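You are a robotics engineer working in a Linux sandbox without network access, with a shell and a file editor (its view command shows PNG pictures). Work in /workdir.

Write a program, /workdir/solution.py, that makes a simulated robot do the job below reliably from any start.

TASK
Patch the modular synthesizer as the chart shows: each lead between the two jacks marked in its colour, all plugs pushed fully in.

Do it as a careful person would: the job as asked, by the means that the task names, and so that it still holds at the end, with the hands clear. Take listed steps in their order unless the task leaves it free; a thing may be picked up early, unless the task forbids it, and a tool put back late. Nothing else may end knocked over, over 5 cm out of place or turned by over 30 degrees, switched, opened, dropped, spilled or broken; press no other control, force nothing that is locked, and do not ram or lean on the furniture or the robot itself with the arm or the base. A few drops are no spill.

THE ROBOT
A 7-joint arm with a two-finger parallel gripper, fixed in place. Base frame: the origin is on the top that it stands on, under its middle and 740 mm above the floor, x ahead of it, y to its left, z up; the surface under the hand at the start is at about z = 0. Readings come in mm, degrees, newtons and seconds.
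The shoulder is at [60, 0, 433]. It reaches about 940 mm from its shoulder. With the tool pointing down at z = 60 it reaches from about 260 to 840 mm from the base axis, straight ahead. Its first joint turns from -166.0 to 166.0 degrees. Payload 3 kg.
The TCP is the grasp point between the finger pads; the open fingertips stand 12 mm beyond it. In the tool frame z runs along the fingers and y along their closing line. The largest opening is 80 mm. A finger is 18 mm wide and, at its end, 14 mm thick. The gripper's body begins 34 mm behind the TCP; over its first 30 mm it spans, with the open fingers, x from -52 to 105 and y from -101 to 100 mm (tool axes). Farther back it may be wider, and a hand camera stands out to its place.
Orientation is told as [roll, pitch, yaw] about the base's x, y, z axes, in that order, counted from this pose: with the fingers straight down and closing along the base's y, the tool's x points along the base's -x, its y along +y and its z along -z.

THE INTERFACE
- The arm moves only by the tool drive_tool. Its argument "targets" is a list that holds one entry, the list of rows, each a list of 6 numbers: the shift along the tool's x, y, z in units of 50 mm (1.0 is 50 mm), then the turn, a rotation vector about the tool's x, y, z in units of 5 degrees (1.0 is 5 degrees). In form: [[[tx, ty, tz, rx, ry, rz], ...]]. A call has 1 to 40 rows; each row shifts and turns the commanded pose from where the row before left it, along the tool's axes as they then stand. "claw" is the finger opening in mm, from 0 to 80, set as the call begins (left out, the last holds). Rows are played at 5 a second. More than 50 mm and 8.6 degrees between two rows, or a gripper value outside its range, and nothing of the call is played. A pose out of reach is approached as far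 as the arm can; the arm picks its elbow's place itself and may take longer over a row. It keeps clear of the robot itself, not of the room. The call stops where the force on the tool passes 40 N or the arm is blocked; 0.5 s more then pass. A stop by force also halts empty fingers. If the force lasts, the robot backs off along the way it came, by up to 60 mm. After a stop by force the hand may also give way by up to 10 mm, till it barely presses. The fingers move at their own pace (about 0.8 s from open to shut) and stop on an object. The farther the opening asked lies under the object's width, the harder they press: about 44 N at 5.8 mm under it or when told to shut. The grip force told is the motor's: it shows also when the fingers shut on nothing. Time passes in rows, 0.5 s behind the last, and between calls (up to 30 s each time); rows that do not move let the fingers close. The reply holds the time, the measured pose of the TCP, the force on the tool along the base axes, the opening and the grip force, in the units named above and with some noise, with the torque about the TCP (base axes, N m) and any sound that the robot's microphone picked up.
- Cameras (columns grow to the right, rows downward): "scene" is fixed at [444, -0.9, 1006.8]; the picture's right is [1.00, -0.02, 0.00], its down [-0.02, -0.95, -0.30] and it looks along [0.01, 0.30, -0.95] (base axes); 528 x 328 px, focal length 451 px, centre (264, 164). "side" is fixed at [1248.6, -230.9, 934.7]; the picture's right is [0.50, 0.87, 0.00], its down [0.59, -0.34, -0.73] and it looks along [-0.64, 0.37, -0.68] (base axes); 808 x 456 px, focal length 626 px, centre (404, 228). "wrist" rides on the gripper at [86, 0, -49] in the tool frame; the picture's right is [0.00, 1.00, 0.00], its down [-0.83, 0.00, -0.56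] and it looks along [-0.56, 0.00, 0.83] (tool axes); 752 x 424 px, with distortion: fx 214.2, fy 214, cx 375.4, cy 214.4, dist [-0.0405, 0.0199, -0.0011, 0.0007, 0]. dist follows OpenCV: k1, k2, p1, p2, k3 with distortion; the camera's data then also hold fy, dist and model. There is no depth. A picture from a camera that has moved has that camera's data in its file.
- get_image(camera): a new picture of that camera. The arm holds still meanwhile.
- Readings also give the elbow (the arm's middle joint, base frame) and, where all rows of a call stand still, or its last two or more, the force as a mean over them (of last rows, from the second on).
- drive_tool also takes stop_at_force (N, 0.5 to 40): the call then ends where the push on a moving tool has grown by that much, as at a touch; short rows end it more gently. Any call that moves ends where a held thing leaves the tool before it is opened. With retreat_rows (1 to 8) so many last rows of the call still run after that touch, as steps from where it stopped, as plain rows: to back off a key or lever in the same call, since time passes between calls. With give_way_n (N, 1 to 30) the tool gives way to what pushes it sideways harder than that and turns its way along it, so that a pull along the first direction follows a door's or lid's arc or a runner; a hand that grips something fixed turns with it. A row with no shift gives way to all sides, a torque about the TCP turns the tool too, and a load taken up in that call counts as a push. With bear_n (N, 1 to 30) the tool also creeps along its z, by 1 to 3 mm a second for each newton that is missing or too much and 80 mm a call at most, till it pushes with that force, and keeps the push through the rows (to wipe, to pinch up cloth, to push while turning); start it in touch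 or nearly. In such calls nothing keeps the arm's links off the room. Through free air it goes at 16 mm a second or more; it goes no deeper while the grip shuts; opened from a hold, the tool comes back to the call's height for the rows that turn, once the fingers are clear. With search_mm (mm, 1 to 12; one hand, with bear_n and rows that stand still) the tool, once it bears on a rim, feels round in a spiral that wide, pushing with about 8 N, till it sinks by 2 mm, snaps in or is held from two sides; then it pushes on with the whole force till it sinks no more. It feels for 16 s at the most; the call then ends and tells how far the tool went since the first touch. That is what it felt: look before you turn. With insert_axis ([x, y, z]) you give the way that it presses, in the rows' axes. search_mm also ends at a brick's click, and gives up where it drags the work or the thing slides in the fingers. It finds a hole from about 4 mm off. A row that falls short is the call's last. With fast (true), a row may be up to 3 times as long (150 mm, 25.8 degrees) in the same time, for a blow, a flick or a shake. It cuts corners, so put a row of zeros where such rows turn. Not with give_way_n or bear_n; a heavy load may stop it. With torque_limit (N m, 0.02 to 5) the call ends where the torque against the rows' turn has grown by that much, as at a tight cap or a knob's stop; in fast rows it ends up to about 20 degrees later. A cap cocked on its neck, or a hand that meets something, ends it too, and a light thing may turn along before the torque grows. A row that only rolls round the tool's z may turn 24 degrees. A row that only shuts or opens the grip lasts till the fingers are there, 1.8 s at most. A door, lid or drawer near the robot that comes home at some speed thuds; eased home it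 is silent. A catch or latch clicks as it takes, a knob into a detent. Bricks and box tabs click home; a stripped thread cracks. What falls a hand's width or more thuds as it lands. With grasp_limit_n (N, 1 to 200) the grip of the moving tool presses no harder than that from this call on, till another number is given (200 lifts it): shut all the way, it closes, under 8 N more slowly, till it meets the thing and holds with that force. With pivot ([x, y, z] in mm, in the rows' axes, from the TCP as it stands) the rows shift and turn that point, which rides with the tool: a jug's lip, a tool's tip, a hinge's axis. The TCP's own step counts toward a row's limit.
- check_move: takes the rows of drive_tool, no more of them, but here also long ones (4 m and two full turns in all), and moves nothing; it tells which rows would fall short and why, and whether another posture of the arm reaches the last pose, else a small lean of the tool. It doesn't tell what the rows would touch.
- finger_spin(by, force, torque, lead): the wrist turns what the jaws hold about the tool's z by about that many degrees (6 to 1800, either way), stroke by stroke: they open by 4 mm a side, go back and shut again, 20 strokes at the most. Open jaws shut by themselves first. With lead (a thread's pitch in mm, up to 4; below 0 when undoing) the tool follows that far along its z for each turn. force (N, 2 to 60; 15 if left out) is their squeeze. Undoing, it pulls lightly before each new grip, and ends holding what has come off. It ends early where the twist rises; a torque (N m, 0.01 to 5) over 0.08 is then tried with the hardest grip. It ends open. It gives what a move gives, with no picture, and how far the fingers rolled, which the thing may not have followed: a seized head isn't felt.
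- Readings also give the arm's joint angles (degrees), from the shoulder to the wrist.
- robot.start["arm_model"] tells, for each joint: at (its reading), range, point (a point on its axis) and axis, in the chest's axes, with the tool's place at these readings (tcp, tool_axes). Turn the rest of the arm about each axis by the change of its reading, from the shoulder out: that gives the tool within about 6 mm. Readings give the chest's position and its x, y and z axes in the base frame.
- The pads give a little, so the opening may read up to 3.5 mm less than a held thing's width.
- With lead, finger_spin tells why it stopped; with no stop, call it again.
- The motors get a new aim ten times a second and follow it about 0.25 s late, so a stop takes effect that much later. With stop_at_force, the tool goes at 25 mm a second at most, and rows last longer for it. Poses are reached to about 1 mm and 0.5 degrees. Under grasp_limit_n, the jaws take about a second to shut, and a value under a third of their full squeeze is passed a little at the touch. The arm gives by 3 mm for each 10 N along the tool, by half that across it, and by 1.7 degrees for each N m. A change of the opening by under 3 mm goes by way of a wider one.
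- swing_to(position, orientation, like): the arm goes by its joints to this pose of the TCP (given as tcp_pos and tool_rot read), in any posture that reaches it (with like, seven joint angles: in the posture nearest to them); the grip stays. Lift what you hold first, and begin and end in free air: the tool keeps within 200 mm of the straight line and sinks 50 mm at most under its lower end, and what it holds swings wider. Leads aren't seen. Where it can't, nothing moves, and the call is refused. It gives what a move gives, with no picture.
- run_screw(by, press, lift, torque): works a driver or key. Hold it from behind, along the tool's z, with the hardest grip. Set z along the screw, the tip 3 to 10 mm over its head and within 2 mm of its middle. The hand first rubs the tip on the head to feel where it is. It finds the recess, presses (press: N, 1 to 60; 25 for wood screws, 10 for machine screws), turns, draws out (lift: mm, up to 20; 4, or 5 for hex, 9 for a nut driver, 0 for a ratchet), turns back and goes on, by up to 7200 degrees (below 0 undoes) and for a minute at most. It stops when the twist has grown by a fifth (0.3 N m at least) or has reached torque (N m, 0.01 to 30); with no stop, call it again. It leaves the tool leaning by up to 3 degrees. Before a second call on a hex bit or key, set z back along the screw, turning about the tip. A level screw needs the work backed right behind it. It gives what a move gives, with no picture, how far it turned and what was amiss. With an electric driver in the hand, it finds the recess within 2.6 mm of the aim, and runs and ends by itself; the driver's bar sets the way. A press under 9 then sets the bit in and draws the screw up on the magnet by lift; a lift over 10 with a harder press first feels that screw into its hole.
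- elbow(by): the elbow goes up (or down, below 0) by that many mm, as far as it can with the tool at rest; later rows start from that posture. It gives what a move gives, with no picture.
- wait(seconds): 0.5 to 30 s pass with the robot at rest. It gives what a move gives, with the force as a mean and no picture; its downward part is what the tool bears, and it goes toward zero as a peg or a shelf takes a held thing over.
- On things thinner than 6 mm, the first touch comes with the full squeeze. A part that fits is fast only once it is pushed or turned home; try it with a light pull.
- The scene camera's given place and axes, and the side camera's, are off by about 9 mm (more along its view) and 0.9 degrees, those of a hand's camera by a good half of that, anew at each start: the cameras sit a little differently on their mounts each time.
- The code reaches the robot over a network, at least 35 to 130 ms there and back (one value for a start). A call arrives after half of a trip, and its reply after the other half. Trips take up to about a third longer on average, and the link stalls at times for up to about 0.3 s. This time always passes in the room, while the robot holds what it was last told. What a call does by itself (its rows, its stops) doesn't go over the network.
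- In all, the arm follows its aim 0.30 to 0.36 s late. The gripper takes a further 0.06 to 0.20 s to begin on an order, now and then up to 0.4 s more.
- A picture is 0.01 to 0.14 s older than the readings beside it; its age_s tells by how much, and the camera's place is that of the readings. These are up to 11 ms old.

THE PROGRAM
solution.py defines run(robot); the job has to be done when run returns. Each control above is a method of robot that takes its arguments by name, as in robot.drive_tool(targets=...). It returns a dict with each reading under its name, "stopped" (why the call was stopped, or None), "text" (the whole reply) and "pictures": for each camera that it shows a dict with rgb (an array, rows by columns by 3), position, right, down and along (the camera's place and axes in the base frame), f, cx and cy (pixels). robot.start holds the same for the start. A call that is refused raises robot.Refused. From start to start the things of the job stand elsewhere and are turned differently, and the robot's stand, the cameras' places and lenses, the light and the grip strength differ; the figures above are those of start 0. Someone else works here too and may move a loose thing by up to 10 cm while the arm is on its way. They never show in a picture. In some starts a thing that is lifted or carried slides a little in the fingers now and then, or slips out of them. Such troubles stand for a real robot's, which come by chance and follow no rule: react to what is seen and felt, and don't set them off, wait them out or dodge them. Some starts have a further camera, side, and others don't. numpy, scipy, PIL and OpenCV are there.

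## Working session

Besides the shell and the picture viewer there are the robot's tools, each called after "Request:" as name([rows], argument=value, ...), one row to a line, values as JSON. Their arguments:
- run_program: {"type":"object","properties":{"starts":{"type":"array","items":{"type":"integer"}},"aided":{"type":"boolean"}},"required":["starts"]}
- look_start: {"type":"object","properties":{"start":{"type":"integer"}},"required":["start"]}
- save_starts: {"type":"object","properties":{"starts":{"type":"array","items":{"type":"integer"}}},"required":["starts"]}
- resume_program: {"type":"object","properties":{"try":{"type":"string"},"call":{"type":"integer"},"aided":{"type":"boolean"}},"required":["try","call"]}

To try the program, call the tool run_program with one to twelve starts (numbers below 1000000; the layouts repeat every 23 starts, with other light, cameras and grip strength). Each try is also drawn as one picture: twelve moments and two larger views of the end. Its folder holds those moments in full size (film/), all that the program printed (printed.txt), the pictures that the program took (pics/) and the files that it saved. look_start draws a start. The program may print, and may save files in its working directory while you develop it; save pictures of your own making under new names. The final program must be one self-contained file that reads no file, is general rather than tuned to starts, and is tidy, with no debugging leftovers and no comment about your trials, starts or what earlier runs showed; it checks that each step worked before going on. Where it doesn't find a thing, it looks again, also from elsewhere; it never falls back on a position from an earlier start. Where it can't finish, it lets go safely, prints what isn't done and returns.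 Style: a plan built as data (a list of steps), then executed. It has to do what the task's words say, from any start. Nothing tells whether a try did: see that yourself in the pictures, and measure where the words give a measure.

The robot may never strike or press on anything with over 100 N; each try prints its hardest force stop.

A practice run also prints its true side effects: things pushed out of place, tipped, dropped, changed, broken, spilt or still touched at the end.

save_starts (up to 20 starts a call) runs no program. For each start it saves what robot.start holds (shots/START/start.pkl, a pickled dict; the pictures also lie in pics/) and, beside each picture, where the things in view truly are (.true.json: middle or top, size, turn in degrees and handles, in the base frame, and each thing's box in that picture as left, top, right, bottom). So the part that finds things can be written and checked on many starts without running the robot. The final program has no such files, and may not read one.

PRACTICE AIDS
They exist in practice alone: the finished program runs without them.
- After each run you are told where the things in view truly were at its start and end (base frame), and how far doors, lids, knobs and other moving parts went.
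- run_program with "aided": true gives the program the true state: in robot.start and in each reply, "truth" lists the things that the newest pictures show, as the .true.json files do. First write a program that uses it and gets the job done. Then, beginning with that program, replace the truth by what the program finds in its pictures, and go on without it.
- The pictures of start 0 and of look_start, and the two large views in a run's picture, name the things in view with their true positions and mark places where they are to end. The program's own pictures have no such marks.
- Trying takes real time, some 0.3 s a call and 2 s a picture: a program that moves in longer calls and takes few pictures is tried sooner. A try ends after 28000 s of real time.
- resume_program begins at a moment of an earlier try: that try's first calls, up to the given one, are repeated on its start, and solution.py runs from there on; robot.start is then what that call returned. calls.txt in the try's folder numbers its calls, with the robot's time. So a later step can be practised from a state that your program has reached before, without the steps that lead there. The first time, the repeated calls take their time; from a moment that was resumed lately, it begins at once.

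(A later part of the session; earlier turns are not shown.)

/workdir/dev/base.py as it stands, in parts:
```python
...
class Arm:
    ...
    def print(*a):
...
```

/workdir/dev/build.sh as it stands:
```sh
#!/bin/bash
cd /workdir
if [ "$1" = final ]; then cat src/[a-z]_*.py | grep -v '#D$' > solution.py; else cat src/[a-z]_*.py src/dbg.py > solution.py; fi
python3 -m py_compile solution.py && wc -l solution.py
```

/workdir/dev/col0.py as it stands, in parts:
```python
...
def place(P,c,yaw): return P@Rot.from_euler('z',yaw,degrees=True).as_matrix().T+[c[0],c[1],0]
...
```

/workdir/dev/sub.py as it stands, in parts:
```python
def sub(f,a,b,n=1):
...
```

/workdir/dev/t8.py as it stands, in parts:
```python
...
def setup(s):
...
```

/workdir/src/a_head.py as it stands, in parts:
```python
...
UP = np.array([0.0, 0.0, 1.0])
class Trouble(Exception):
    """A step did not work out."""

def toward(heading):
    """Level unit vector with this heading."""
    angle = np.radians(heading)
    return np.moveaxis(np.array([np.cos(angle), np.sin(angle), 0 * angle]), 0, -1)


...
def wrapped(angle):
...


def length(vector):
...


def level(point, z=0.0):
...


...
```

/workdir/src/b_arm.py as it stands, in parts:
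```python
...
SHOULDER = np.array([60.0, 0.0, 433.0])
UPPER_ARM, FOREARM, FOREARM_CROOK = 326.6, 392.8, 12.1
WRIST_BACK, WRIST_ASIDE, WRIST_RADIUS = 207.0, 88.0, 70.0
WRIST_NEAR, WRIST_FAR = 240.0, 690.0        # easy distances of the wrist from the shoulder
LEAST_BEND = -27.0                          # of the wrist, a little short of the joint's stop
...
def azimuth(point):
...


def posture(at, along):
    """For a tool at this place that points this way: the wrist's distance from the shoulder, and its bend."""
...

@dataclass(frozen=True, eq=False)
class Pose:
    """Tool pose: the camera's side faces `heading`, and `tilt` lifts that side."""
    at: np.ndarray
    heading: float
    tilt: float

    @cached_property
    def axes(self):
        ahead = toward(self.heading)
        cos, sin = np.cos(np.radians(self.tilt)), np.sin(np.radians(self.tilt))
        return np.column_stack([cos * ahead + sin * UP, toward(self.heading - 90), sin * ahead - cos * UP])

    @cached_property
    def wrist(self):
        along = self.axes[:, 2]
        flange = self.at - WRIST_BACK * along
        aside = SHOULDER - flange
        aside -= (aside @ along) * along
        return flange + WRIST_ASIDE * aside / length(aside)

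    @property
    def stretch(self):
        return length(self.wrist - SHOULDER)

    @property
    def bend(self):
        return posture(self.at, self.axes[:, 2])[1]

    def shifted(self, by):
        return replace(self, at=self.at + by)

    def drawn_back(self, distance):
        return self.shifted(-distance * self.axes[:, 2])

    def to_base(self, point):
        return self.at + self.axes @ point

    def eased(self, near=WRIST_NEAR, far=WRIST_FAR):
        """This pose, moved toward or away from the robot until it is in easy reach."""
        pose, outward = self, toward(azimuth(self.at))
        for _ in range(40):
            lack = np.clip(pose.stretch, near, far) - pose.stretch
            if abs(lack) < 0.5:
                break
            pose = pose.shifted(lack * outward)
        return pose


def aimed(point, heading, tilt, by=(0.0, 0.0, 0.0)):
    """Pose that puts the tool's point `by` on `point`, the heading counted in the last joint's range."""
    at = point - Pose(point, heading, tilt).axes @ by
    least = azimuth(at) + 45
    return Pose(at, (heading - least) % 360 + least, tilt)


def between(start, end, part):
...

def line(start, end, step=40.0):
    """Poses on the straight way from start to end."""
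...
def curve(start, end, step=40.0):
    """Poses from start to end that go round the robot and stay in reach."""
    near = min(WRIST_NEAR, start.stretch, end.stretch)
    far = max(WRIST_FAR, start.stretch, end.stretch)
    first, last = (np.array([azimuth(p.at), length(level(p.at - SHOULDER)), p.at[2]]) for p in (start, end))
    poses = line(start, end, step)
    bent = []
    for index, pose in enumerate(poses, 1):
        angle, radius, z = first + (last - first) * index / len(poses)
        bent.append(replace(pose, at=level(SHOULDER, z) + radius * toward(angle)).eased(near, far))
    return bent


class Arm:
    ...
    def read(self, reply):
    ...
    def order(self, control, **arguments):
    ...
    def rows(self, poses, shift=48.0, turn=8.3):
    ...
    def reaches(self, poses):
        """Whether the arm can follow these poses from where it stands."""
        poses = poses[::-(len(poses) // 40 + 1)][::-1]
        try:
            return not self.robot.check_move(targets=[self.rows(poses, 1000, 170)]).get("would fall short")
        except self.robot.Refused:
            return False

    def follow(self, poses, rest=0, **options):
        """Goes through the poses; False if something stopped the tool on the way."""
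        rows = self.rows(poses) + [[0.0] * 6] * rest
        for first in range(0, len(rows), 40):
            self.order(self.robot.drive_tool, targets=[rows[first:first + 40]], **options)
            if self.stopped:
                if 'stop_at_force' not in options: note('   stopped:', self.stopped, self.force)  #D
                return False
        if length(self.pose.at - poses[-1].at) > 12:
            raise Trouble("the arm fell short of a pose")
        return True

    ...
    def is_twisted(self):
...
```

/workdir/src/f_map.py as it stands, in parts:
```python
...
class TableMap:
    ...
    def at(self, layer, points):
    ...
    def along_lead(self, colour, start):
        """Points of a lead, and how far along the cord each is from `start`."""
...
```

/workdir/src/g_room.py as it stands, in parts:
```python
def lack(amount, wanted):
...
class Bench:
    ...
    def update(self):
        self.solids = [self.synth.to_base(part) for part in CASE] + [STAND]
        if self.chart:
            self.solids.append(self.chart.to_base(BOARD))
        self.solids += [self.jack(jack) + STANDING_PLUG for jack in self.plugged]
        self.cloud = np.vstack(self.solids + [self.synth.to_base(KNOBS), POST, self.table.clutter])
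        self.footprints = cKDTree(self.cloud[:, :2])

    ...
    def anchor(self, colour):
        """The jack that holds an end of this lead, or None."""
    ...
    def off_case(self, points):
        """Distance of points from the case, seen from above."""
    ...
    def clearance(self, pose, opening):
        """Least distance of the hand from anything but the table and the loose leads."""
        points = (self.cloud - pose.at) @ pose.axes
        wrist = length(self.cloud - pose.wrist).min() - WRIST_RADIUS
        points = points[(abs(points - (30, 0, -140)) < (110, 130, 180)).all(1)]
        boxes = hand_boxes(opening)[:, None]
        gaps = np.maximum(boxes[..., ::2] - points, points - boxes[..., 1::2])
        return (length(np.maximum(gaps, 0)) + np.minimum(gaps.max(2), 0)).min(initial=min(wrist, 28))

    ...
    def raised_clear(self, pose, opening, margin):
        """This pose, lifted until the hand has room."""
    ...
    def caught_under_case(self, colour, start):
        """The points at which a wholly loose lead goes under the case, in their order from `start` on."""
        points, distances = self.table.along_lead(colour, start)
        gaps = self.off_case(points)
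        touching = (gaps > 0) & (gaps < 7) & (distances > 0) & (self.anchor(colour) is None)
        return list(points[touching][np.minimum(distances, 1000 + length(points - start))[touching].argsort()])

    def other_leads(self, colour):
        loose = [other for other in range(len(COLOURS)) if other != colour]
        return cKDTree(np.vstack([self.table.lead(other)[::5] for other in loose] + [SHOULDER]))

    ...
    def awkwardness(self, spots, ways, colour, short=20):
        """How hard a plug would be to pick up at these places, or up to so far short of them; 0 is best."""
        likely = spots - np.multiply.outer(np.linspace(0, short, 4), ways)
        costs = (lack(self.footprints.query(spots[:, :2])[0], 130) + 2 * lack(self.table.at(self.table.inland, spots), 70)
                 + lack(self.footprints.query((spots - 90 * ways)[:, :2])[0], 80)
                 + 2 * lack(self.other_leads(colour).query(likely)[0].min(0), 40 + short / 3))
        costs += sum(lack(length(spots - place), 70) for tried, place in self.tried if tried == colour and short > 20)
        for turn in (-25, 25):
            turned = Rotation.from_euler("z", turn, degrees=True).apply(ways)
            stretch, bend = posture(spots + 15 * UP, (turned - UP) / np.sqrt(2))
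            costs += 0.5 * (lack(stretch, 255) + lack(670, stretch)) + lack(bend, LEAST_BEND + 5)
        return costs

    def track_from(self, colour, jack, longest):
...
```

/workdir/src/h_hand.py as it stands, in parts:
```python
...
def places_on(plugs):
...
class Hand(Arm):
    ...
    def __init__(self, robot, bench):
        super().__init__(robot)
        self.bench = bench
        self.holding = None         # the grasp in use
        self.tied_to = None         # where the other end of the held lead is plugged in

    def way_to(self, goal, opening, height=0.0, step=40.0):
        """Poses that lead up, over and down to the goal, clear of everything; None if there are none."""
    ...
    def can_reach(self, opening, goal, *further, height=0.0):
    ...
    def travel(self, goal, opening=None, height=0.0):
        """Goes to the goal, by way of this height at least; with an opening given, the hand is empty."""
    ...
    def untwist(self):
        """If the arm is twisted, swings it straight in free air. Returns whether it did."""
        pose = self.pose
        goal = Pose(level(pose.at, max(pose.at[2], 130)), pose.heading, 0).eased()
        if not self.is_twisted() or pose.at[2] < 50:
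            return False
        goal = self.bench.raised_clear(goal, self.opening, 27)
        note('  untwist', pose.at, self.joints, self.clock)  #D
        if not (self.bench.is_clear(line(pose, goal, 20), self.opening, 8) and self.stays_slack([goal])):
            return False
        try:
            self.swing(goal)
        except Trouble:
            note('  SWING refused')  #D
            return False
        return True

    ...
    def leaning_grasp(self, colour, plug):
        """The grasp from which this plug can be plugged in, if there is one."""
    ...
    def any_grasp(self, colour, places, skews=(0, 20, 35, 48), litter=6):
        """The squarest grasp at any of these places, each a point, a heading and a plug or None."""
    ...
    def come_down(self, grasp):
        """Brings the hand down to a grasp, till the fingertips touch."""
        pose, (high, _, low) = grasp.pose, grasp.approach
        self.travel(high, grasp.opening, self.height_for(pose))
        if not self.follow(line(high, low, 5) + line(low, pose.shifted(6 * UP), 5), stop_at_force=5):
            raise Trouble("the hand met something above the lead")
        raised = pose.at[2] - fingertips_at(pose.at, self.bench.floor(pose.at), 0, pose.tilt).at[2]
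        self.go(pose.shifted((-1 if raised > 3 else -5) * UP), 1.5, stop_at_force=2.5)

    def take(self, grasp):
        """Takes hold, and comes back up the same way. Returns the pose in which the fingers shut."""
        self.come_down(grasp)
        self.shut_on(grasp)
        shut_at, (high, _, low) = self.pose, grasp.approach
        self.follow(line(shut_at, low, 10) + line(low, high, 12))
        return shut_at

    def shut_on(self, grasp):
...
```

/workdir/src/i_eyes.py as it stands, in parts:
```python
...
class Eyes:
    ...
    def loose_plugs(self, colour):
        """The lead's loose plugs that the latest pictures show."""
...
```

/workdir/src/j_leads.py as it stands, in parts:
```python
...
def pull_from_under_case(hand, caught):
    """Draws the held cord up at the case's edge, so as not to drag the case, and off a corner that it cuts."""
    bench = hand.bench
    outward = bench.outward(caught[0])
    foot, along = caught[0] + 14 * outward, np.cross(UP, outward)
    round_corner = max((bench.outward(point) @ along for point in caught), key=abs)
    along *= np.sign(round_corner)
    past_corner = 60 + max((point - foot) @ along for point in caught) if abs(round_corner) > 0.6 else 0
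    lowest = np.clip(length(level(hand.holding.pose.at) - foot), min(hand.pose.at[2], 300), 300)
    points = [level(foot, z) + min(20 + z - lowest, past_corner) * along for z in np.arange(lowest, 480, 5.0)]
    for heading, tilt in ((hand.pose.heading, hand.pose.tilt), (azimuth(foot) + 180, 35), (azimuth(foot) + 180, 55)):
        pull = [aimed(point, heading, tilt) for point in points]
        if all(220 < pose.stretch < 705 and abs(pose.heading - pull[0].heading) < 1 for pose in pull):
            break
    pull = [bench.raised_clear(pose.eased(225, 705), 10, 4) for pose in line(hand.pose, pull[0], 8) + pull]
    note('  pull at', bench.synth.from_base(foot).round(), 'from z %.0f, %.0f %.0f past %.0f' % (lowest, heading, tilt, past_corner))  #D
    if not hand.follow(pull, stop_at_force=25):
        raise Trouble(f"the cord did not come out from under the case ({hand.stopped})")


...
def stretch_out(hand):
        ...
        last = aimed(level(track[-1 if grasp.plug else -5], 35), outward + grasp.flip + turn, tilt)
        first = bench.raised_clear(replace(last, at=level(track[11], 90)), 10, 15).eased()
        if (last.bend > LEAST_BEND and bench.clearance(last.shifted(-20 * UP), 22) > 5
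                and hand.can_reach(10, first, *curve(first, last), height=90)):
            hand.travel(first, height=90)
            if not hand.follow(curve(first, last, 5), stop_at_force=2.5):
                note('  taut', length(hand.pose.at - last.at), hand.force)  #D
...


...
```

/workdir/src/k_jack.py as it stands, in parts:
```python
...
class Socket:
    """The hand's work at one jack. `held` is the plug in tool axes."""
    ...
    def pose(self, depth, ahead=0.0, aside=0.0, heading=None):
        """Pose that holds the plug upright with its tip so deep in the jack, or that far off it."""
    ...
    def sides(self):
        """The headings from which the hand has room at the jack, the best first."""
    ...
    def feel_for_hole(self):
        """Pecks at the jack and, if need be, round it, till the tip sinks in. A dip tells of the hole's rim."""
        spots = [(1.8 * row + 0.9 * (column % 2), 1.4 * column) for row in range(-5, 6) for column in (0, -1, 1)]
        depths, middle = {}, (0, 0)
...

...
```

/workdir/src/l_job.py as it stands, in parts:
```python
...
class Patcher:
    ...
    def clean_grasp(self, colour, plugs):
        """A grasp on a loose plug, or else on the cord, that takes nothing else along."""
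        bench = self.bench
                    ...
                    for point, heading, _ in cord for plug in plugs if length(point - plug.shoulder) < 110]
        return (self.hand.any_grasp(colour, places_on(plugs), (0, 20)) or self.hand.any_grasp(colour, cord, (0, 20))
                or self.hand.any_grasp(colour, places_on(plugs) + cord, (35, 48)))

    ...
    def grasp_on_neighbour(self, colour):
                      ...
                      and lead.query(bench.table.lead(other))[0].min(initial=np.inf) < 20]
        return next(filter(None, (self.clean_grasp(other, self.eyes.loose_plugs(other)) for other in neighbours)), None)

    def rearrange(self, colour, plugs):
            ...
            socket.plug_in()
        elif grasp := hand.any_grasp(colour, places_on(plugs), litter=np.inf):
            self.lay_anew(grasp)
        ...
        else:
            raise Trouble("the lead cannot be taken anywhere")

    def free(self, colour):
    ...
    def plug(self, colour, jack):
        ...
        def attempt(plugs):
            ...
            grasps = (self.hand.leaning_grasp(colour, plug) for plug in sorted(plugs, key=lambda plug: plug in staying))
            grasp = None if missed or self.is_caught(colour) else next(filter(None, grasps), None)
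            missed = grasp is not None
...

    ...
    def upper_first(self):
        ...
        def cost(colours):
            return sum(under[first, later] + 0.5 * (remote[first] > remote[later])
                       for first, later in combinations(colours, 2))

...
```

```bash
cd /workdir && cp -r src old/src4 && cat dev/sub.py dev/t8.py | head -40; cat > /tmp/e.py <<'E'
exec(open('/workdir/dev/sub.py').read())
sub('b_arm.py','WRIST_BACK, WRIST_ASIDE, WRIST_RADIUS = 207.0, 88.0, 70.0','WRIST_BACK, WRIST_ASIDE, WRIST_BULGE, WRIST_RADIUS = 207.0, 88.0, 82.0, 72.0')
sub('b_arm.py','''@dataclass(frozen=True, eq=False)
class Pose:''','''def wrist_balls(at, along):
    """For a tool at this place that points this way: the middles of the wrist and of the bulge on its left."""
    flange = at - WRIST_BACK * along
    left = np.cross(along, SHOULDER - flange)
    left /= length(left)[..., None]
    middle = flange + WRIST_ASIDE * np.cross(left, along)
    return np.array([middle, middle + WRIST_BULGE * left])


@dataclass(frozen=True, eq=False)
class Pose:''')
between('b_arm.py','''    @cached_property
    def wrist(self):''','''    @property
    def bend(self):''','''    @property
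    def wrist(self):
        return wrist_balls(self.at, self.axes[:, 2])

    @cached_property
    def stretch(self):
        return posture(self.at, self.axes[:, 2])[0]

''')
sub('g_room.py','wrist = length(self.cloud - pose.wrist).min() - WRIST_RADIUS','wrist = self.obstacles.query(pose.wrist)[0].min() - WRIST_RADIUS')
sub('g_room.py','        self.footprints = cKDTree(self.cloud[:, :2])','        self.obstacles, self.footprints = cKDTree(self.cloud), cKDTree(self.cloud[:, :2])')
E
python3 /tmp/e.py; sed -n 40,62p src/b_arm.py
```

```text
def sub(f,a,b,n=1):
    f='/workdir/src/'+f; s=open(f).read(); assert s.count(a)>=1,(f,a); open(f,'w').write(s.replace(a,b,n))
def between(f,a,b,new):
    f='/workdir/src/'+f; s=open(f).read(); i=s.index(a); j=s.index(b,i+1) if b else len(s); open(f,'w').write(s[:i]+new+s[j:])
exec(open('/workdir/dev/load.py').read())
note=print
cal=pickle.load(open('/workdir/data/cal.pkl','rb'))
class Fake:
    class Refused(Exception): pass
    start=pickle.load(open('/workdir/shots/0/start.pkl','rb'))
    def check_move(s,**k): return {}
def setup(s):
    P,T=data(s); c=cal[s][0]; pt=Patcher(Fake()); b=pt.bench; b.synth=c if hasattr(c,'x') else Frame(*c)
    for p in P: p.correct(cal[s][1])
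    b.table=TableMap(b.synth); t=named(T,'patch chart')[0]; b.chart=Frame(t['centre'][0],t['centre'][1],t.get('turn',t.get('yaw',b.synth.yaw))); b.update()
    b.patch={0:[0,2],1:[1,4],2:[3,6],3:[5,7]}; pt.eyes.pictures=P[-9:]
    b.table.add_leads(P[-9:],b.synth,b.solids); b.table.add_clutter(P[-9:],b.solids); b.update()
    return pt
if __name__=='__main__':
  for s in (0,3,20):
    pt=setup(s); b=pt.bench; t=time.time()
    print(s,[x.name for x in pt.plan_freeing()]); pt.plan_plugging(); print('%.1f'%(time.time()-t))
    b.track_for(0); b.spot_before(0,0,320); b.spot_before(3,5,290); print('%.1f'%(time.time()-t))
    for c in range(4): print([(bool(pt.hand.leaning_grasp(p)),bool(pt.can_stay(c,p,b.patch[c][0]))) for p in pt.eyes.loose_plugs(c)],end=' ')
    print()
  g=fingertips_at(np.array([400,0,4.75]),0,-90,44); print(Plug(np.array([400,-20.5,4.75]),toward(-90)).in_tool(g),WELL_HELD)
    @cached_property
    def axes(self):
        ahead = toward(self.heading)
        cos, sin = np.cos(np.radians(self.tilt)), np.sin(np.radians(self.tilt))
        return np.column_stack([cos * ahead + sin * UP, toward(self.heading - 90), sin * ahead - cos * UP])

    @property
    def wrist(self):
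        return wrist_balls(self.at, self.axes[:, 2])

    @cached_property
    def stretch(self):
        return posture(self.at, self.axes[:, 2])[0]

    @property
    def bend(self):
        return posture(self.at, self.axes[:, 2])[1]

    def shifted(self, by):
        return replace(self, at=self.at + by)

    def drawn_back(self, distance):
        return self.shifted(-distance * self.axes[:, 2])
```

```bash
cd /workdir && cat > /tmp/e.py <<'E'
exec(open('/workdir/dev/sub.py').read())
between('g_room.py','''        for turn in (-25, 25):''','''        return costs''','''        for turn in (-25, 25):
            along = (Rotation.from_euler("z", turn, degrees=True).apply(ways) - UP) / np.sqrt(2)
            stretch, bend = posture(spots + 15 * UP, along)
            room = self.obstacles.query(wrist_balls(likely[2] - 20 * ways + 15 * UP, along))[0].min(0) - WRIST_RADIUS
            costs += 0.5 * (lack(stretch, 255) + lack(670, stretch) + lack(room, 10)) + lack(bend, LEAST_BEND + 5)
''')
between('g_room.py','''        """The points at which a wholly loose lead goes''','''    def other_leads''','''        """The points at which a wholly loose lead meets the case, first that where it goes under, seen from `start`."""
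        points, distances = self.table.along_lead(colour, start)
        gaps = self.off_case(points)
        touching = (gaps > 0) & (gaps < 7) & (distances > 0) & (self.anchor(colour) is None)
        points = points[touching][np.minimum(distances, 1000 + length(points - start))[touching].argsort()]
        alongside = np.cumprod(length(np.diff(points, axis=0)) < 12).sum()
        return list(points[alongside:])

''')
sub('h_hand.py','''        self.tied_to = None         # where the other end of the held lead is plugged in
''','''        self.tied_to = None         # where the other end of the held lead is plugged in
        self.failed = []            # poses in which taking hold has failed
''')
between('h_hand.py','''        pose = self.pose
        goal = Pose(level(pose.at, max(pose.at[2], 130))''','''        note('  untwist''','''        pose = self.pose
        if not self.is_twisted() or pose.at[2] < 50:
            return False
        goal = Pose(level(pose.at, max(pose.at[2], 130)), pose.heading, 0).reaching_out()
        goal = self.bench.raised_clear(goal, self.opening, 27)
''')
sub('b_arm.py','''            pose = pose.shifted(lack * outward)
        return pose
''','''            pose = pose.shifted(lack * outward)
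        return pose

    def reaching_out(self):
        """This pose, moved away from the robot until the upper arm leans forward."""
        pose, outward = self, toward(azimuth(self.at))
        while length(pose.wrist[0] - SHOULDER - 120 * outward - 304 * UP) < FOREARM or pose.stretch < 270:
            pose = pose.shifted(5 * outward)
        return pose.eased()
''')
sub('h_hand.py','''            return False
        poses = [*grasp.approach, grasp.pose, *further]''','''            return False
        if any(length(pose.at - grasp.pose.at) < 12 and abs(pose.axes - grasp.pose.axes).max() < 0.4 for pose in self.failed):
            return False
        poses = [*grasp.approach, grasp.pose, *further]''')
sub('h_hand.py','''        self.come_down(grasp)
        self.shut_on(grasp)
''','''        self.failed.append(grasp.pose)
        self.come_down(grasp)
        self.shut_on(grasp)
        self.failed.clear()
''')
sub('h_hand.py','(-1 if raised > 3 else -5) * UP), 1.5,','(-1 if raised > 3 else -5) * UP), 1.1,')
between('l_job.py','''        """A grasp on a loose plug, or else on the cord''','''        return (self.hand.any_grasp(colour, places_on(plugs), (0, 20))''','''        """A grasp on a loose plug, or else on the cord as near to one as may be, that takes nothing else along."""
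        def from_end(place):
            return min((length(place[0] - plug.shoulder) for plug in plugs), default=0)

        bench = self.bench
        cord = [(point, heading, None) for point, heading in sorted(bench.table.cord(colour), key=from_end)
                if bench.off_case(point) > 10]
        if bench.anchor(colour) is not None:
            cord = [(point, heading + 180 * ((plug.shoulder - point) @ toward(heading) < 0), None)
                    for point, heading, _ in cord for plug in plugs if length(point - plug.shoulder) < 110]
''')
sub('l_job.py','''        elif grasp := hand.any_grasp(colour, places_on(plugs), litter=np.inf):''','''        elif grasp := first(hand.any_grasp(colour, places_on(plugs), litter=litter) for litter in (50, 110, np.inf)):''')
sub('l_job.py','''        else:
            raise Trouble("the lead cannot be taken anywhere")''','''        else:
            hand.failed.clear()
            raise Trouble("the lead cannot be taken anywhere")''')
sub('l_job.py','return next(filter(None, (self.clean_grasp(other, self.eyes.loose_plugs(other)) for other in neighbours)), None)','return first(self.clean_grasp(other, self.eyes.loose_plugs(other)) for other in neighbours)')
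sub('l_job.py','else next(filter(None, grasps), None)','else first(grasps)')
sub('a_head.py','''def toward(heading):''','''def first(results):
    """The first result that is not None."""
    return next(filter(None, results), None)


def toward(heading):''')
between('j_leads.py','''    for heading, tilt in ((hand.pose.heading''','''    note('  pull at''','''    outmost = azimuth(foot) + 180
    for least, (heading, tilt) in product((290, 220, 0), ((hand.pose.heading, hand.pose.tilt), (outmost, 35), (outmost, 55))):
        pull = [aimed(point, heading, tilt) for point in points]
        if all(least < pose.stretch and abs(pose.heading - pull[0].heading) < 1 for pose in pull):
            pull = [bench.raised_clear(pose.eased(225, 705), 10, 4) for pose in line(hand.pose, pull[0], 8) + pull]
            if hand.reaches(pull):
                break
    else:
        raise Trouble("there is no room to draw the cord out")
''')
sub('j_leads.py','''        first = bench.raised_clear(replace(last, at=level(track[11], 90)), 10, 15).eased()''','''        midway = bench.raised_clear(replace(last, at=level(track[11], 90)), 10, 15).eased()''')
sub('j_leads.py','hand.can_reach(10, first, *curve(first, last), height=90)','hand.can_reach(10, midway, *curve(midway, last), height=90)')
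sub('j_leads.py','hand.travel(first, height=90)','hand.travel(midway, height=90)')
sub('j_leads.py','curve(first, last, 5)','curve(midway, last, 5)')
sub('k_jack.py','for row in range(-5, 6) for column','for row in range(5, -6, -1) for column')
sub('b_arm.py','''    first, last = (np.array([azimuth(p.at), length(level(p.at - SHOULDER)), p.at[2]]) for p in (start, end))''','''    here, there = (np.array([azimuth(p.at), length(level(p.at - SHOULDER)), p.at[2]]) for p in (start, end))''')
sub('b_arm.py','first + (last - first) * index','here + (there - here) * index')
sub('b_arm.py','''        for first in range(0, len(rows), 40):
            self.order(self.robot.drive_tool, targets=[rows[first:first + 40]], **options)''','''        for done in range(0, len(rows), 40):
            self.order(self.robot.drive_tool, targets=[rows[done:done + 40]], **options)''')
sub('l_job.py','''            return sum(under[first, later] + 0.5 * (remote[first] > remote[later])
                       for first, later in combinations(colours, 2))''','''            return sum(under[sooner, later] + 0.5 * (remote[sooner] > remote[later])
                       for sooner, later in combinations(colours, 2))''')
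sub('b_arm.py','''            lack = np.clip(pose.stretch, near, far) - pose.stretch
            if abs(lack) < 0.5:
                break
            pose = pose.shifted(lack * outward)''','''            missing = np.clip(pose.stretch, near, far) - pose.stretch
            if abs(missing) < 0.5:
                break
            pose = pose.shifted(missing * outward)''')
E
python3 /tmp/e.py; grep -n "first\b" src/*.py | grep -v '"""' | cut -c1-120; dev/build.sh
cat > dev/t17.py <<'E'
exec(open('/workdir/dev/t8.py').read().split("if __name__")[0])
note=lambda *a:None
for s in range(23):
    pt=setup(s); b=pt.bench; out=[]
    for bul,rad in ((0,70),(82,72)):
        globals().update(WRIST_BULGE=bul,WRIST_RADIUS=rad)
        out.append([ (round(wrapped(h[0]-b.front)) if (h:=Socket(pt.eyes,0,j).sides()) else None) for j in range(8)])
        out.append(''.join(str(sum(bool(pt.hand.leaning_grasp(c,p)) for p in pt.eyes.loose_plugs(c))) for c in range(4)))
    print(s,out[0],out[1],'' if out[2]==out[0] else out[2],out[3], ''.join('+' if pt.clean_grasp(c,pt.eyes.loose_plugs(c)) else '-' for c in range(4)))
E
python3 dev/t17.py
```

```text
src/a_head.py:25:def first(results):
src/e_plug.py:41:        first, last, radius = PLUG_PARTS.T[..., None]
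src/e_plug.py:42:        ends = np.minimum(behind - first, last - behind) * sin + np.sqrt(np.maximum(radius ** 2 - near 
src/l_job.py:86:        return first(self.clean_grasp(other, self.eyes.loose_plugs(other)) for other in neighbours)
src/l_job.py:100:        elif grasp := first(hand.any_grasp(colour, places_on(plugs), litter=litter) for litter in (50, 
src/l_job.py:140:            grasp = None if missed or self.is_caught(colour) else first(grasps)
src/l_job.py:173:    def upper_first(self):
src/l_job.py:186:                for colour in self.upper_first() if self.is_caught(colour)]
src/l_job.py:197:        wanted = {jack: colour for colour in self.upper_first() for jack in bench.open_jacks(colour)}
1875 solution.py
0 [8, 4, 0, 0, 0, 0, 0, 0] 2222  2222 ++++
1 [8, 0, 0, 0, 0, 0, 0, 0] 1122  1122 ++++
2 [8, 4, 0, 0, 0, 0, 0, 0] 2220  2120 ++++
3 [32, 0, 0, 0, 0, 0, 0, 0] 1220  1220 +++-
4 [0, 0, 0, 0, 0, 0, 0, 0] 0221  0221 ++++
5 [0, 0, 0, 0, 0, 0, 0, 0] 0202  0202 ++++
6 [0, 0, 0, 0, 0, 0, 0, 0] 1200  1200 ++++
7 [8, 0, 0, 0, 0, 0, 0, 0] 0200  0200 ++++
8 [8, 4, 0, 0, 0, 0, 0, 0] 1220  1220 ++++
9 [4, 0, 0, 0, 0, 0, 0, 0] 0220  0220 ++++
10 [16, 12, 4, 0, 0, 0, 0, 0] 0211  0211 ++++
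11 [8, 4, 0, 0, 0, 0, 0, 0] 2100  2100 ++++
12 [0, 0, 0, 0, 0, 0, 0, 0] 1202  1102 ++++
13 [20, 12, 8, 4, 0, 0, 0, 0] 2220  2220 ++++
14 [20, 12, 8, 4, 0, 0, 0, 0] 0021  0021 ++++
15 [4, 0, 0, 0, 0, 0, 0, 0] 2200  2200 ++++
16 [44, 0, 0, 0, 0, 0, 0, 0] 0222  0222 ++++
17 [36, 12, 0, 0, 0, 0, 0, 0] 0212  0212 ++++
18 [36, 8, 0, 0, 0, 0, 0, 0] 0220  0220 -+++
19 [4, 0, 0, 0, 0, 0, 0, 0] 0201  0201 ++++
20 [48, 40, 32, 28, 20, 16, 12, 4] 1120  1120 ++++
21 [0, 0, 0, 0, 0, 0, 0, 0] 0220  0220 ++++
22 [0, 0, 0, 0, 0, 0, 0, 0] 0021  0021 ++++
```

```bash
cd /workdir && sed -i 's/first, last, radius = PLUG_PARTS/front, back, radius = PLUG_PARTS/; s/np.minimum(behind - first, last - behind)/np.minimum(behind - front, back - behind)/' src/e_plug.py && cat src/e_plug.py | sed -n 25,60p && dev/build.sh
```

```text
    def in_tool(self, pose):
        return Plug((self.shoulder - pose.at) @ pose.axes, self.way @ pose.axes)

    def in_base(self, pose):
        return Plug(pose.to_base(self.shoulder), pose.axes @ self.way)

    def passing(self, eye, rays):
        """Where rays pass the axis: how far behind the shoulder, how near, at what sine and cosine."""
        to_eye, cos = eye - self.shoulder, rays @ self.way
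        sin = np.sqrt(np.maximum(1 - cos ** 2, 1e-4))
        behind = (cos * (rays @ to_eye) - to_eye @ self.way) / sin ** 2
        return behind, abs(rays @ np.cross(self.way, to_eye)) / sin, sin, abs(cos)

    def depth_in_outline(self, eye, rays):
        """How far inside the outline of the coloured parts each ray runs (below 0: outside)."""
        behind, near, sin, cos = self.passing(eye, rays)
        front, back, radius = PLUG_PARTS.T[..., None]
        ends = np.minimum(behind - front, back - behind) * sin + np.sqrt(np.maximum(radius ** 2 - near ** 2, 0)) * cos
        return np.minimum(radius - near, ends).max(0)


def fit_plug(pictures, colour, guess, shifts, turns):
    """Fits a plug's outline to the pictures.

    `shifts` and `turns` are the vectors by which it may well differ from the guess; four times that is the most.
    Returns the plug and how well it matches, from 0 to 1.
    """
    shifts, turns = np.reshape(shifts, (-1, 3)), np.reshape(turns, (-1, 3))

    def varied(values):
        values = 4 * np.tanh(values / 4)
        way = Rotation.from_rotvec(values[len(shifts):-2] @ turns, degrees=True).apply(guess.way)
        return Plug(guess.behind(15) + values[:len(shifts)] @ shifts + 15 * way, way)

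    def patch(picture, plug, margin):
        outline = corners_of(np.tile([-1, 1], 3) * (BODY_RADIUS + margin))
1875 solution.py
```

Request:
run_program(starts=[25,27,29,32,34,35,37,38,42,45,41,31], aided=true)

```text
start 25: the program ran to its end; ended at 989 s after 638 calls; force stops 0; side effects: none; picture: runs/022_start25/film.png
truly, at the start (base frame, mm): yellow patch lead middle [370.0, 196.0, 2.0]; yellow plug middle [299.0, 103.0, 5.0], turned 152.0 degrees; yellow plug middle [334.0, 84.0, 5.0], turned 152.0 degrees; blue patch lead middle [699.0, 259.0, 4.0]; blue plug middle [732.0, 146.0, 5.0], turned -152.0 degrees; blue plug middle [769.0, 165.0, 5.0], turned -155.0 degrees; red patch lead middle [114.0, 393.0, 2.0]; red plug middle [73.0, 283.0, 5.0], turned 169.0 degrees; red plug middle [113.0, 276.0, 5.0], turned 169.0 degrees; green patch lead middle [701.0, 234.0, 4.0]; green plug middle [620.0, 145.0, 5.0], turned 142.0 degrees; green plug middle [662.0, 126.0, 5.0], turned 147.0 degrees; modular synthesizer middle [450.0, 282.0, 34.0], turned -6.0 degrees; patch chart middle [585.0, 588.0, 133.0], turned -2.0 degrees
truly, at the end (base frame, mm): yellow patch lead middle [345.0, 241.0, 80.0]; yellow plug middle [394.0, 241.0, 63.0], turned 77.0 degrees; yellow plug middle [324.0, 248.0, 63.0], turned 117.0 degrees; blue patch lead middle [364.0, 218.0, 64.0]; blue plug middle [463.0, 234.0, 63.0], turned 129.0 degrees; blue plug middle [359.0, 245.0, 63.0], turned -100.0 degrees; red patch lead middle [513.0, 231.0, 90.0]; red plug middle [429.0, 237.0, 63.0], turned -178.0 degrees; red plug middle [533.0, 227.0, 63.0], turned -133.0 degrees; green patch lead middle [464.0, 238.0, 97.0]; green plug middle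 [568.0, 224.0, 63.0], turned -145.0 degrees; green plug middle [498.0, 231.0, 63.0], turned -178.0 degrees
All leads are patched.

start 27: the program ran to its end; ended at 994 s after 632 calls; force stops 0; side effects: none; picture: runs/022_start27/film.png
truly, at the start (base frame, mm): yellow patch lead middle [263.0, 262.0, 2.0]; yellow plug middle [237.0, 153.0, 5.0], turned 164.0 degrees; yellow plug middle [276.0, 142.0, 5.0], turned 164.0 degrees; blue patch lead middle [697.0, 213.0, 4.0]; blue plug middle [748.0, 106.0, 5.0], turned -144.0 degrees; blue plug middle [780.0, 131.0, 5.0], turned -147.0 degrees; red patch lead middle [135.0, 387.0, 2.0]; red plug middle [146.0, 270.0, 5.0], turned -165.0 degrees; red plug middle [184.0, 280.0, 5.0], turned -165.0 degrees; green patch lead middle [717.0, 209.0, 5.0]; green plug middle [632.0, 134.0, 5.0], turned 149.0 degrees; green plug middle [658.0, 105.0, 5.0], turned 148.0 degrees; modular synthesizer middle [441.0, 275.0, 34.0], turned -1.0 degrees
truly, at the end (base frame, mm): yellow patch lead middle [336.0, 208.0, 60.0]; yellow plug middle [317.0, 231.0, 63.0], turned -173.0 degrees; yellow plug middle [387.0, 230.0, 63.0], turned -149.0 degrees; blue patch lead middle [364.0, 215.0, 80.0]; blue plug middle [458.0, 229.0, 63.0], turned 138.0 degrees; blue plug middle [353.0, 231.0, 63.0], turned -157.0 degrees; red patch lead middle [481.0, 237.0, 83.0]; red plug middle [528.0, 228.0, 63.0], turned 35.0 degrees; red plug middle [423.0, 230.0, 63.0], turned -171.0 degrees; green patch lead middle [547.0, 208.0, 70.0]; green plug middle [563.0, 228.0, 63.0], turned 27.0 degrees; green plug middle [493.0, 229.0, 63.0], turned 172.0 degrees
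All leads are patched.

start 29: the program ran to its end; ended at 782 s after 510 calls; force stops 0; side effects: none; picture: runs/022_start29/film.png
truly, at the start (base frame, mm): yellow patch lead middle [196.0, 437.0, 2.0]; yellow plug middle [183.0, 321.0, 5.0], turned -177.0 degrees; yellow plug middle [223.0, 323.0, 5.0], turned -177.0 degrees; blue patch lead middle [600.0, 200.0, 2.0]; blue plug middle [617.0, 84.0, 5.0], turned -162.0 degrees; blue plug middle [655.0, 97.0, 5.0], turned -162.0 degrees; red patch lead middle [174.0, 201.0, 2.0]; red plug middle [208.0, 89.0, 5.0], turned -153.0 degrees; red plug middle [244.0, 107.0, 5.0], turned -153.0 degrees; green patch lead middle [656.0, 305.0, 2.0]; green plug middle [664.0, 188.0, 5.0], turned -167.0 degrees; green plug middle [703.0, 197.0, 5.0], turned -167.0 degrees; modular synthesizer middle [452.0, 290.0, 34.0], turned 1.0 degrees; patch chart middle [520.0, 530.0, 133.0], turned 3.0 degrees
truly, at the end (base frame, mm): yellow patch lead middle [423.0, 268.0, 131.0]; yellow plug middle [432.0, 192.0, 63.0], turned 89.0 degrees; yellow plug middle [371.0, 226.0, 63.0], turned 171.0 degrees; blue patch lead middle [428.0, 169.0, 78.0]; blue plug middle [401.0, 209.0, 63.0], turned -166.0 degrees; blue plug middle [493.0, 158.0, 63.0], turned -121.0 degrees; red patch lead middle [499.0, 143.0, 67.0]; red plug middle [463.0, 175.0, 63.0], turned 150.0 degrees; red plug middle [554.0, 124.0, 63.0], turned -129.0 degrees; green patch lead middle [1110.0, 309.0, 30.0]; green plug middle [949.0, 268.0, 6.0], turned 75.0 degrees; modular synthesizer middle [500.0, 207.0, 34.0], turned -29.0 degrees

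start 32: the program ran to its end; ended at 958 s after 610 calls; force stops 0; side effects: none; picture: runs/022_start32/film.png
truly, at the start (base frame, mm): yellow patch lead middle [216.0, 322.0, 2.0]; yellow plug middle [194.0, 207.0, 5.0], turned 179.0 degrees; yellow plug middle [234.0, 206.0, 5.0], turned 179.0 degrees; blue patch lead middle [624.0, 234.0, 2.0]; blue plug middle [652.0, 120.0, 5.0], turned -156.0 degrees; blue plug middle [689.0, 136.0, 5.0], turned -156.0 degrees; red patch lead middle [100.0, 381.0, 2.0]; red plug middle [108.0, 264.0, 5.0], turned -166.0 degrees; red plug middle [147.0, 273.0, 5.0], turned -166.0 degrees; green patch lead middle [618.0, 237.0, 5.0]; green plug middle [536.0, 150.0, 5.0], turned 165.0 degrees; green plug middle [575.0, 140.0, 5.0], turned 165.0 degrees; scrap tray middle [-230.0, 302.0, 13.0], turned 0.0 degrees; patch chart middle [433.0, 569.0, 133.0], turned -4.0 degrees; modular synthesizer middle [433.0, 293.0, 34.0], turned -1.0 degrees
truly, at the end (base frame, mm): yellow patch lead middle [391.0, 242.0, 78.0]; yellow plug middle [379.0, 247.0, 63.0], turned 34.0 degrees; yellow plug middle [309.0, 250.0, 63.0], turned -25.0 degrees; blue patch lead middle [350.0, 234.0, 72.0]; blue plug middle [449.0, 244.0, 63.0], turned -113.0 degrees; blue plug middle [344.0, 249.0, 63.0], turned -34.0 degrees; red patch lead middle [438.0, 221.0, 70.0]; red plug middle [414.0, 245.0, 63.0], turned 171.0 degrees; red plug middle [519.0, 241.0, 63.0], turned -18.0 degrees; green patch lead middle [494.0, 304.0, 98.0]; green plug middle [554.0, 239.0, 63.0], turned -35.0 degrees; green plug middle [484.0, 243.0, 63.0], turned 171.0 degrees
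All leads are patched.

start 34: the program ran to its end; ended at 913 s after 574 calls; force stops 0; side effects: none; picture: runs/022_start34/film.png
truly, at the start (base frame, mm): yellow patch lead middle [169.0, 379.0, 2.0]; yellow plug middle [215.0, 272.0, 5.0], turned -147.0 degrees; yellow plug middle [249.0, 294.0, 5.0], turned -147.0 degrees; blue patch lead middle [712.0, 212.0, 2.0]; blue plug middle [677.0, 100.0, 5.0], turned 172.0 degrees; blue plug middle [717.0, 94.0, 5.0], turned 172.0 degrees; red patch lead middle [151.0, 208.0, 2.0]; red plug middle [175.0, 93.0, 5.0], turned -158.0 degrees; red plug middle [212.0, 108.0, 5.0], turned -158.0 degrees; green patch lead middle [563.0, 196.0, 2.0]; green plug middle [556.0, 79.0, 5.0], turned -174.0 degrees; green plug middle [596.0, 83.0, 5.0], turned -174.0 degrees; patch chart middle [344.0, 589.0, 133.0], turned -4.0 degrees; modular synthesizer middle [457.0, 258.0, 34.0], turned -11.0 degrees
truly, at the end (base frame, mm): yellow patch lead middle [407.0, 242.0, 76.0]; yellow plug middle [399.0, 229.0, 63.0], turned -142.0 degrees; yellow plug middle [330.0, 241.0, 63.0], turned 169.0 degrees; blue patch lead middle [432.0, 243.0, 96.0]; blue plug middle [364.0, 235.0, 63.0], turned 170.0 degrees; blue plug middle [468.0, 216.0, 63.0], turned -143.0 degrees; red patch lead middle [452.0, 194.0, 68.0]; red plug middle [433.0, 223.0, 63.0], turned -20.0 degrees; red plug middle [537.0, 205.0, 63.0], turned -87.0 degrees; green patch lead middle [543.0, 193.0, 83.0]; green plug middle [502.0, 211.0, 63.0], turned 90.0 degrees; green plug middle [571.0, 199.0, 63.0], turned -141.0 degrees
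All leads are patched.

start 35: the program ran to its end; ended at 1041 s after 664 calls; force stops 0; side effects: none; picture: runs/022_start35/film.png
truly, at the start (base frame, mm): yellow patch lead middle [306.0, 242.0, 2.0]; yellow plug middle [293.0, 152.0, 5.0], turned 146.0 degrees; yellow plug middle [326.0, 129.0, 5.0], turned 146.0 degrees; blue patch lead middle [725.0, 359.0, 2.0]; blue plug middle [760.0, 247.0, 5.0], turned -153.0 degrees; blue plug middle [796.0, 265.0, 5.0], turned -153.0 degrees; red patch lead middle [138.0, 206.0, 2.0]; red plug middle [168.0, 93.0, 5.0], turned -155.0 degrees; red plug middle [205.0, 110.0, 5.0], turned -155.0 degrees; green patch lead middle [634.0, 254.0, 3.0]; green plug middle [607.0, 140.0, 5.0], turned 177.0 degrees; green plug middle [647.0, 138.0, 5.0], turned 177.0 degrees; modular synthesizer middle [452.0, 344.0, 34.0], turned 19.0 degrees
truly, at the end (base frame, mm): yellow patch lead middle [384.0, 321.0, 97.0]; yellow plug middle [351.0, 260.0, 63.0], turned 19.0 degrees; yellow plug middle [417.0, 282.0, 63.0], turned -114.0 degrees; blue patch lead middle [389.0, 289.0, 87.0]; blue plug middle [384.0, 271.0, 63.0], turned -156.0 degrees; blue plug middle [483.0, 305.0, 63.0], turned 67.0 degrees; red patch lead middle [487.0, 279.0, 80.0]; red plug middle [450.0, 294.0, 63.0], turned 174.0 degrees; red plug middle [549.0, 328.0, 63.0], turned 128.0 degrees; green patch lead middle [559.0, 315.0, 70.0]; green plug middle [583.0, 339.0, 63.0], turned 82.0 degrees; green plug middle [517.0, 317.0, 63.0], turned 19.0 degrees; modular synthesizer middle [452.0, 343.0, 34.0], turned 19.0 degrees
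All leads are patched.

start 37: the program ran to its end; ended at 925 s after 609 calls; force stops 0; side effects: none; picture: runs/022_start37/film.png
truly, at the start (base frame, mm): yellow patch lead middle [186.0, 184.0, 2.0]; yellow plug middle [220.0, 72.0, 5.0], turned -153.0 degrees; yellow plug middle [256.0, 90.0, 5.0], turned -153.0 degrees; blue patch lead middle [699.0, 432.0, 2.0]; blue plug middle [668.0, 319.0, 5.0], turned 174.0 degrees; blue plug middle [707.0, 315.0, 5.0], turned 174.0 degrees; red patch lead middle [121.0, 439.0, 2.0]; red plug middle [38.0, 356.0, 5.0], turned 145.0 degrees; red plug middle [71.0, 333.0, 5.0], turned 145.0 degrees; green patch lead middle [615.0, 272.0, 2.0]; green plug middle [547.0, 181.0, 5.0], turned 146.0 degrees; green plug middle [580.0, 158.0, 5.0], turned 146.0 degrees; patch chart middle [449.0, 593.0, 133.0], turned 2.0 degrees; modular synthesizer middle [390.0, 312.0, 34.0], turned -6.0 degrees
truly, at the end (base frame, mm): yellow patch lead middle [255.0, 263.0, 64.0]; yellow plug middle [263.0, 278.0, 63.0], turned -177.0 degrees; yellow plug middle [333.0, 271.0, 63.0], turned -73.0 degrees; blue patch lead middle [359.0, 338.0, 80.0]; blue plug middle [298.0, 275.0, 63.0], turned -180.0 degrees; blue plug middle [403.0, 265.0, 63.0], turned -117.0 degrees; red patch lead middle [394.0, 247.0, 66.0]; red plug middle [472.0, 257.0, 63.0], turned 112.0 degrees; red plug middle [368.0, 268.0, 63.0], turned 175.0 degrees; green patch lead middle [500.0, 267.0, 86.0]; green plug middle [507.0, 254.0, 63.0], turned 6.0 degrees; green plug middle [438.0, 261.0, 63.0], turned 176.0 degrees
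All leads are patched.

start 38: the program ran to its end; ended at 1000 s after 591 calls; force stops 0; side effects: none; picture: runs/022_start38/film.png
truly, at the start (base frame, mm): yellow patch lead middle [288.0, 220.0, 2.0]; yellow plug middle [317.0, 107.0, 5.0], turned -156.0 degrees; yellow plug middle [353.0, 123.0, 5.0], turned -156.0 degrees; blue patch lead middle [737.0, 265.0, 2.0]; blue plug middle [743.0, 145.0, 5.0], turned -156.0 degrees; blue plug middle [779.0, 162.0, 5.0], turned -156.0 degrees; red patch lead middle [205.0, 274.0, 2.0]; red plug middle [185.0, 158.0, 5.0], turned -180.0 degrees; red plug middle [225.0, 159.0, 5.0], turned -180.0 degrees; green patch lead middle [669.0, 438.0, 2.0]; green plug middle [661.0, 320.0, 5.0], turned -173.0 degrees; green plug middle [700.0, 326.0, 5.0], turned -173.0 degrees; modular synthesizer middle [441.0, 310.0, 34.0], turned -2.0 degrees; patch chart middle [418.0, 569.0, 133.0], turned 1.0 degrees
truly, at the end (base frame, mm): yellow patch lead middle [347.0, 325.0, 81.0]; yellow plug middle [307.0, 290.0, 63.0], turned 64.0 degrees; yellow plug middle [377.0, 281.0, 63.0], turned -31.0 degrees; blue patch lead middle [376.0, 186.0, 36.0]; blue plug middle [342.0, 286.0, 63.0], turned -173.0 degrees; blue plug middle [430.0, -2.0, 7.0], turned -50.0 degrees; red patch lead middle [480.0, 311.0, 91.0]; red plug middle [411.0, 277.0, 63.0], turned -3.0 degrees; red plug middle [516.0, 264.0, 63.0], turned -145.0 degrees; green patch lead middle [459.0, 259.0, 97.0]; green plug middle [481.0, 268.0, 63.0], turned -15.0 degrees; green plug middle [550.0, 260.0, 63.0], turned -93.0 degrees; modular synthesizer middle [435.0, 321.0, 34.0], turned -7.0 degrees

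start 42: the program ran to its end; ended at 496 s after 333 calls; force stops 0; side effects: synth case tipped; synth case was pushed out of place; patch blue b is still touched; picture: runs/022_start42/film.png
truly, at the start (base frame, mm): yellow patch lead middle [312.0, 225.0, 2.0]; yellow plug middle [254.0, 123.0, 5.0], turned 160.0 degrees; yellow plug middle [291.0, 110.0, 5.0], turned 160.0 degrees; blue patch lead middle [656.0, 227.0, 2.0]; blue plug middle [684.0, 113.0, 5.0], turned -156.0 degrees; blue plug middle [721.0, 129.0, 5.0], turned -156.0 degrees; red patch lead middle [222.0, 199.0, 2.0]; red plug middle [156.0, 102.0, 5.0], turned 155.0 degrees; red plug middle [192.0, 85.0, 5.0], turned 155.0 degrees; green patch lead middle [602.0, 190.0, 4.0]; green plug middle [593.0, 73.0, 5.0], turned -144.0 degrees; green plug middle [626.0, 97.0, 5.0], turned -144.0 degrees; modular synthesizer middle [436.0, 260.0, 34.0], turned -3.0 degrees; patch chart middle [543.0, 581.0, 133.0], turned 2.0 degrees
truly, at the end (base frame, mm): yellow patch lead middle [494.0, -30.0, 12.0]; yellow plug middle [674.0, -10.0, 5.0], turned -93.0 degrees; yellow plug middle [377.0, -41.0, 5.0], turned 174.0 degrees; blue patch lead middle [441.0, 162.0, 133.0]; blue plug middle [354.0, 50.0, 7.0], turned -38.0 degrees; blue plug middle [434.0, 234.0, 223.0], turned 84.0 degrees; red patch lead middle [219.0, 200.0, 2.0]; red plug middle [154.0, 103.0, 5.0], turned 156.0 degrees; red plug middle [192.0, 85.0, 5.0], turned 156.0 degrees; green patch lead middle [610.0, 189.0, 2.0]; green plug middle [599.0, 71.0, 5.0], turned -149.0 degrees; green plug middle [624.0, 96.0, 5.0], turned -149.0 degrees; modular synthesizer middle [430.0, 328.0, 74.0],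 turned 11.0 degrees; patch chart middle [543.0, 581.0, 133.0], turned 2.0 degrees
Could not free the yellow lead from under the case: the synthesizer is not to be seen.
Could not free the red lead from under the case: the synthesizer is not to be seen.
Could not plug the yellow lead into jack 1: the synthesizer is not to be seen.
Could not plug the blue lead into jack 2: the synthesizer is not to be seen.

start 45: the program ran to its end; ended at 840 s after 534 calls; force stops 1, the hardest at 40 N; side effects: none; picture: runs/022_start45/film.png
truly, at the start (base frame, mm): yellow patch lead middle [285.0, -36.0, 2.0]; yellow plug middle [253.0, -141.0, 5.0], turned 158.0 degrees; yellow plug middle [290.0, -156.0, 5.0], turned 158.0 degrees; blue patch lead middle [769.0, -196.0, 3.0]; blue plug middle [674.0, -265.0, 5.0], turned 135.0 degrees; blue plug middle [703.0, -293.0, 5.0], turned 132.0 degrees; red patch lead middle [303.0, 232.0, 2.0]; red plug middle [237.0, 135.0, 5.0], turned 155.0 degrees; red plug middle [273.0, 119.0, 5.0], turned 155.0 degrees; green patch lead middle [696.0, -240.0, 2.0]; green plug middle [590.0, -289.0, 5.0], turned 126.0 degrees; green plug middle [612.0, -323.0, 5.0], turned 125.0 degrees; patch chart middle [692.0, 107.0, 133.0], turned -33.0 degrees
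truly, at the end (base frame, mm): yellow patch lead middle [427.0, -24.0, 88.0]; yellow plug middle [395.0, -85.0, 63.0], turned -72.0 degrees; yellow plug middle [349.0, -33.0, 63.0], turned 138.0 degrees; blue patch lead middle [433.0, -126.0, 90.0]; blue plug middle [372.0, -59.0, 63.0], turned 122.0 degrees; blue plug middle [442.0, -138.0, 63.0], turned -165.0 degrees; red patch lead middle [427.0, -109.0, 83.0]; red plug middle [418.0, -111.0, 63.0], turned 135.0 degrees; red plug middle [488.0, -190.0, 63.0], turned -61.0 degrees; green patch lead middle [545.0, -179.0, 88.0]; green plug middle [511.0, -217.0, 63.0], turned -13.0 degrees; green plug middle [465.0, -164.0, 63.0], turned 139.0 degrees
All leads are patched.

start 41: the program ran to its end; ended at 1255 s after 798 calls; force stops 0; side effects: none; picture: runs/022_start41/film.png
truly, at the start (base frame, mm): yellow patch lead middle [171.0, -188.0, 2.0]; yellow plug middle [66.0, -135.0, 5.0], turned 73.0 degrees; yellow plug middle [55.0, -173.0, 5.0], turned 73.0 degrees; blue patch lead middle [154.0, -597.0, 2.0]; blue plug middle [39.0, -566.0, 5.0], turned 91.0 degrees; blue plug middle [39.0, -606.0, 5.0], turned 91.0 degrees; red patch lead middle [357.0, -2.0, 2.0]; red plug middle [240.0, 7.0, 5.0], turned 96.0 degrees; red plug middle [244.0, -32.0, 5.0], turned 96.0 degrees; green patch lead middle [247.0, -515.0, 2.0]; green plug middle [130.0, -527.0, 5.0], turned 106.0 degrees; green plug middle [141.0, -566.0, 5.0], turned 106.0 degrees; patch chart middle [510.0, -327.0, 133.0], turned -91.0 degrees; modular synthesizer middle [221.0, -304.0, 34.0], turned -89.0 degrees
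truly, at the end (base frame, mm): yellow patch lead middle [128.0, -274.0, 83.0]; yellow plug middle [121.0, -292.0, 63.0], turned 109.0 degrees; yellow plug middle [97.0, -226.0, 63.0], turned 18.0 degrees; blue patch lead middle [108.0, -295.0, 77.0]; blue plug middle [144.0, -358.0, 63.0], turned -37.0 degrees; red patch lead middle [204.0, -379.0, 93.0]; red plug middle [168.0, -424.0, 63.0], turned -43.0 degrees; red plug middle [132.0, -325.0, 63.0], turned 108.0 degrees; green patch lead middle [209.0, -421.0, 89.0]; green plug middle [180.0, -457.0, 63.0], turned -42.0 degrees; green plug middle [156.0, -391.0, 63.0], turned 104.0 degrees
All leads are patched.

start 31: the program ran to its end; ended at 1519 s after 1029 calls; force stops 0; side effects: none; picture: runs/022_start31/film.png
truly, at the start (base frame, mm): yellow patch lead middle [319.0, 217.0, 2.0]; yellow plug middle [284.0, 105.0, 5.0], turned 172.0 degrees; yellow plug middle [323.0, 100.0, 5.0], turned 172.0 degrees; blue patch lead middle [650.0, 196.0, 2.0]; blue plug middle [694.0, 87.0, 5.0], turned -148.0 degrees; blue plug middle [728.0, 108.0, 5.0], turned -148.0 degrees; red patch lead middle [154.0, 377.0, 2.0]; red plug middle [154.0, 273.0, 5.0], turned -165.0 degrees; red plug middle [192.0, 283.0, 5.0], turned -165.0 degrees; green patch lead middle [631.0, 326.0, 3.0]; green plug middle [650.0, 209.0, 5.0], turned -163.0 degrees; green plug middle [694.0, 228.0, 5.0], turned -157.0 degrees; patch chart middle [319.0, 528.0, 133.0], turned 1.0 degrees
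truly, at the end (base frame, mm): yellow patch lead middle [322.0, 214.0, 80.0]; yellow plug middle [322.0, 237.0, 63.0], turned 139.0 degrees; yellow plug middle [391.0, 226.0, 63.0], turned -70.0 degrees; blue patch lead middle [386.0, 232.0, 90.0]; blue plug middle [460.0, 215.0, 63.0], turned 155.0 degrees; blue plug middle [356.0, 231.0, 63.0], turned -172.0 degrees; red patch lead middle [518.0, 226.0, 91.0]; red plug middle [425.0, 220.0, 63.0], turned 42.0 degrees; red plug middle [529.0, 203.0, 63.0], turned 162.0 degrees; green patch lead middle [542.0, 180.0, 59.0]; green plug middle [495.0, 209.0, 63.0], turned -8.0 degrees; green plug middle [564.0, 198.0, 63.0], turned -162.0 degrees
Could not check the plugs: something is in the way before the jack.
Could not check the plugs: something is in the way before the jack.
All leads are patched.
```

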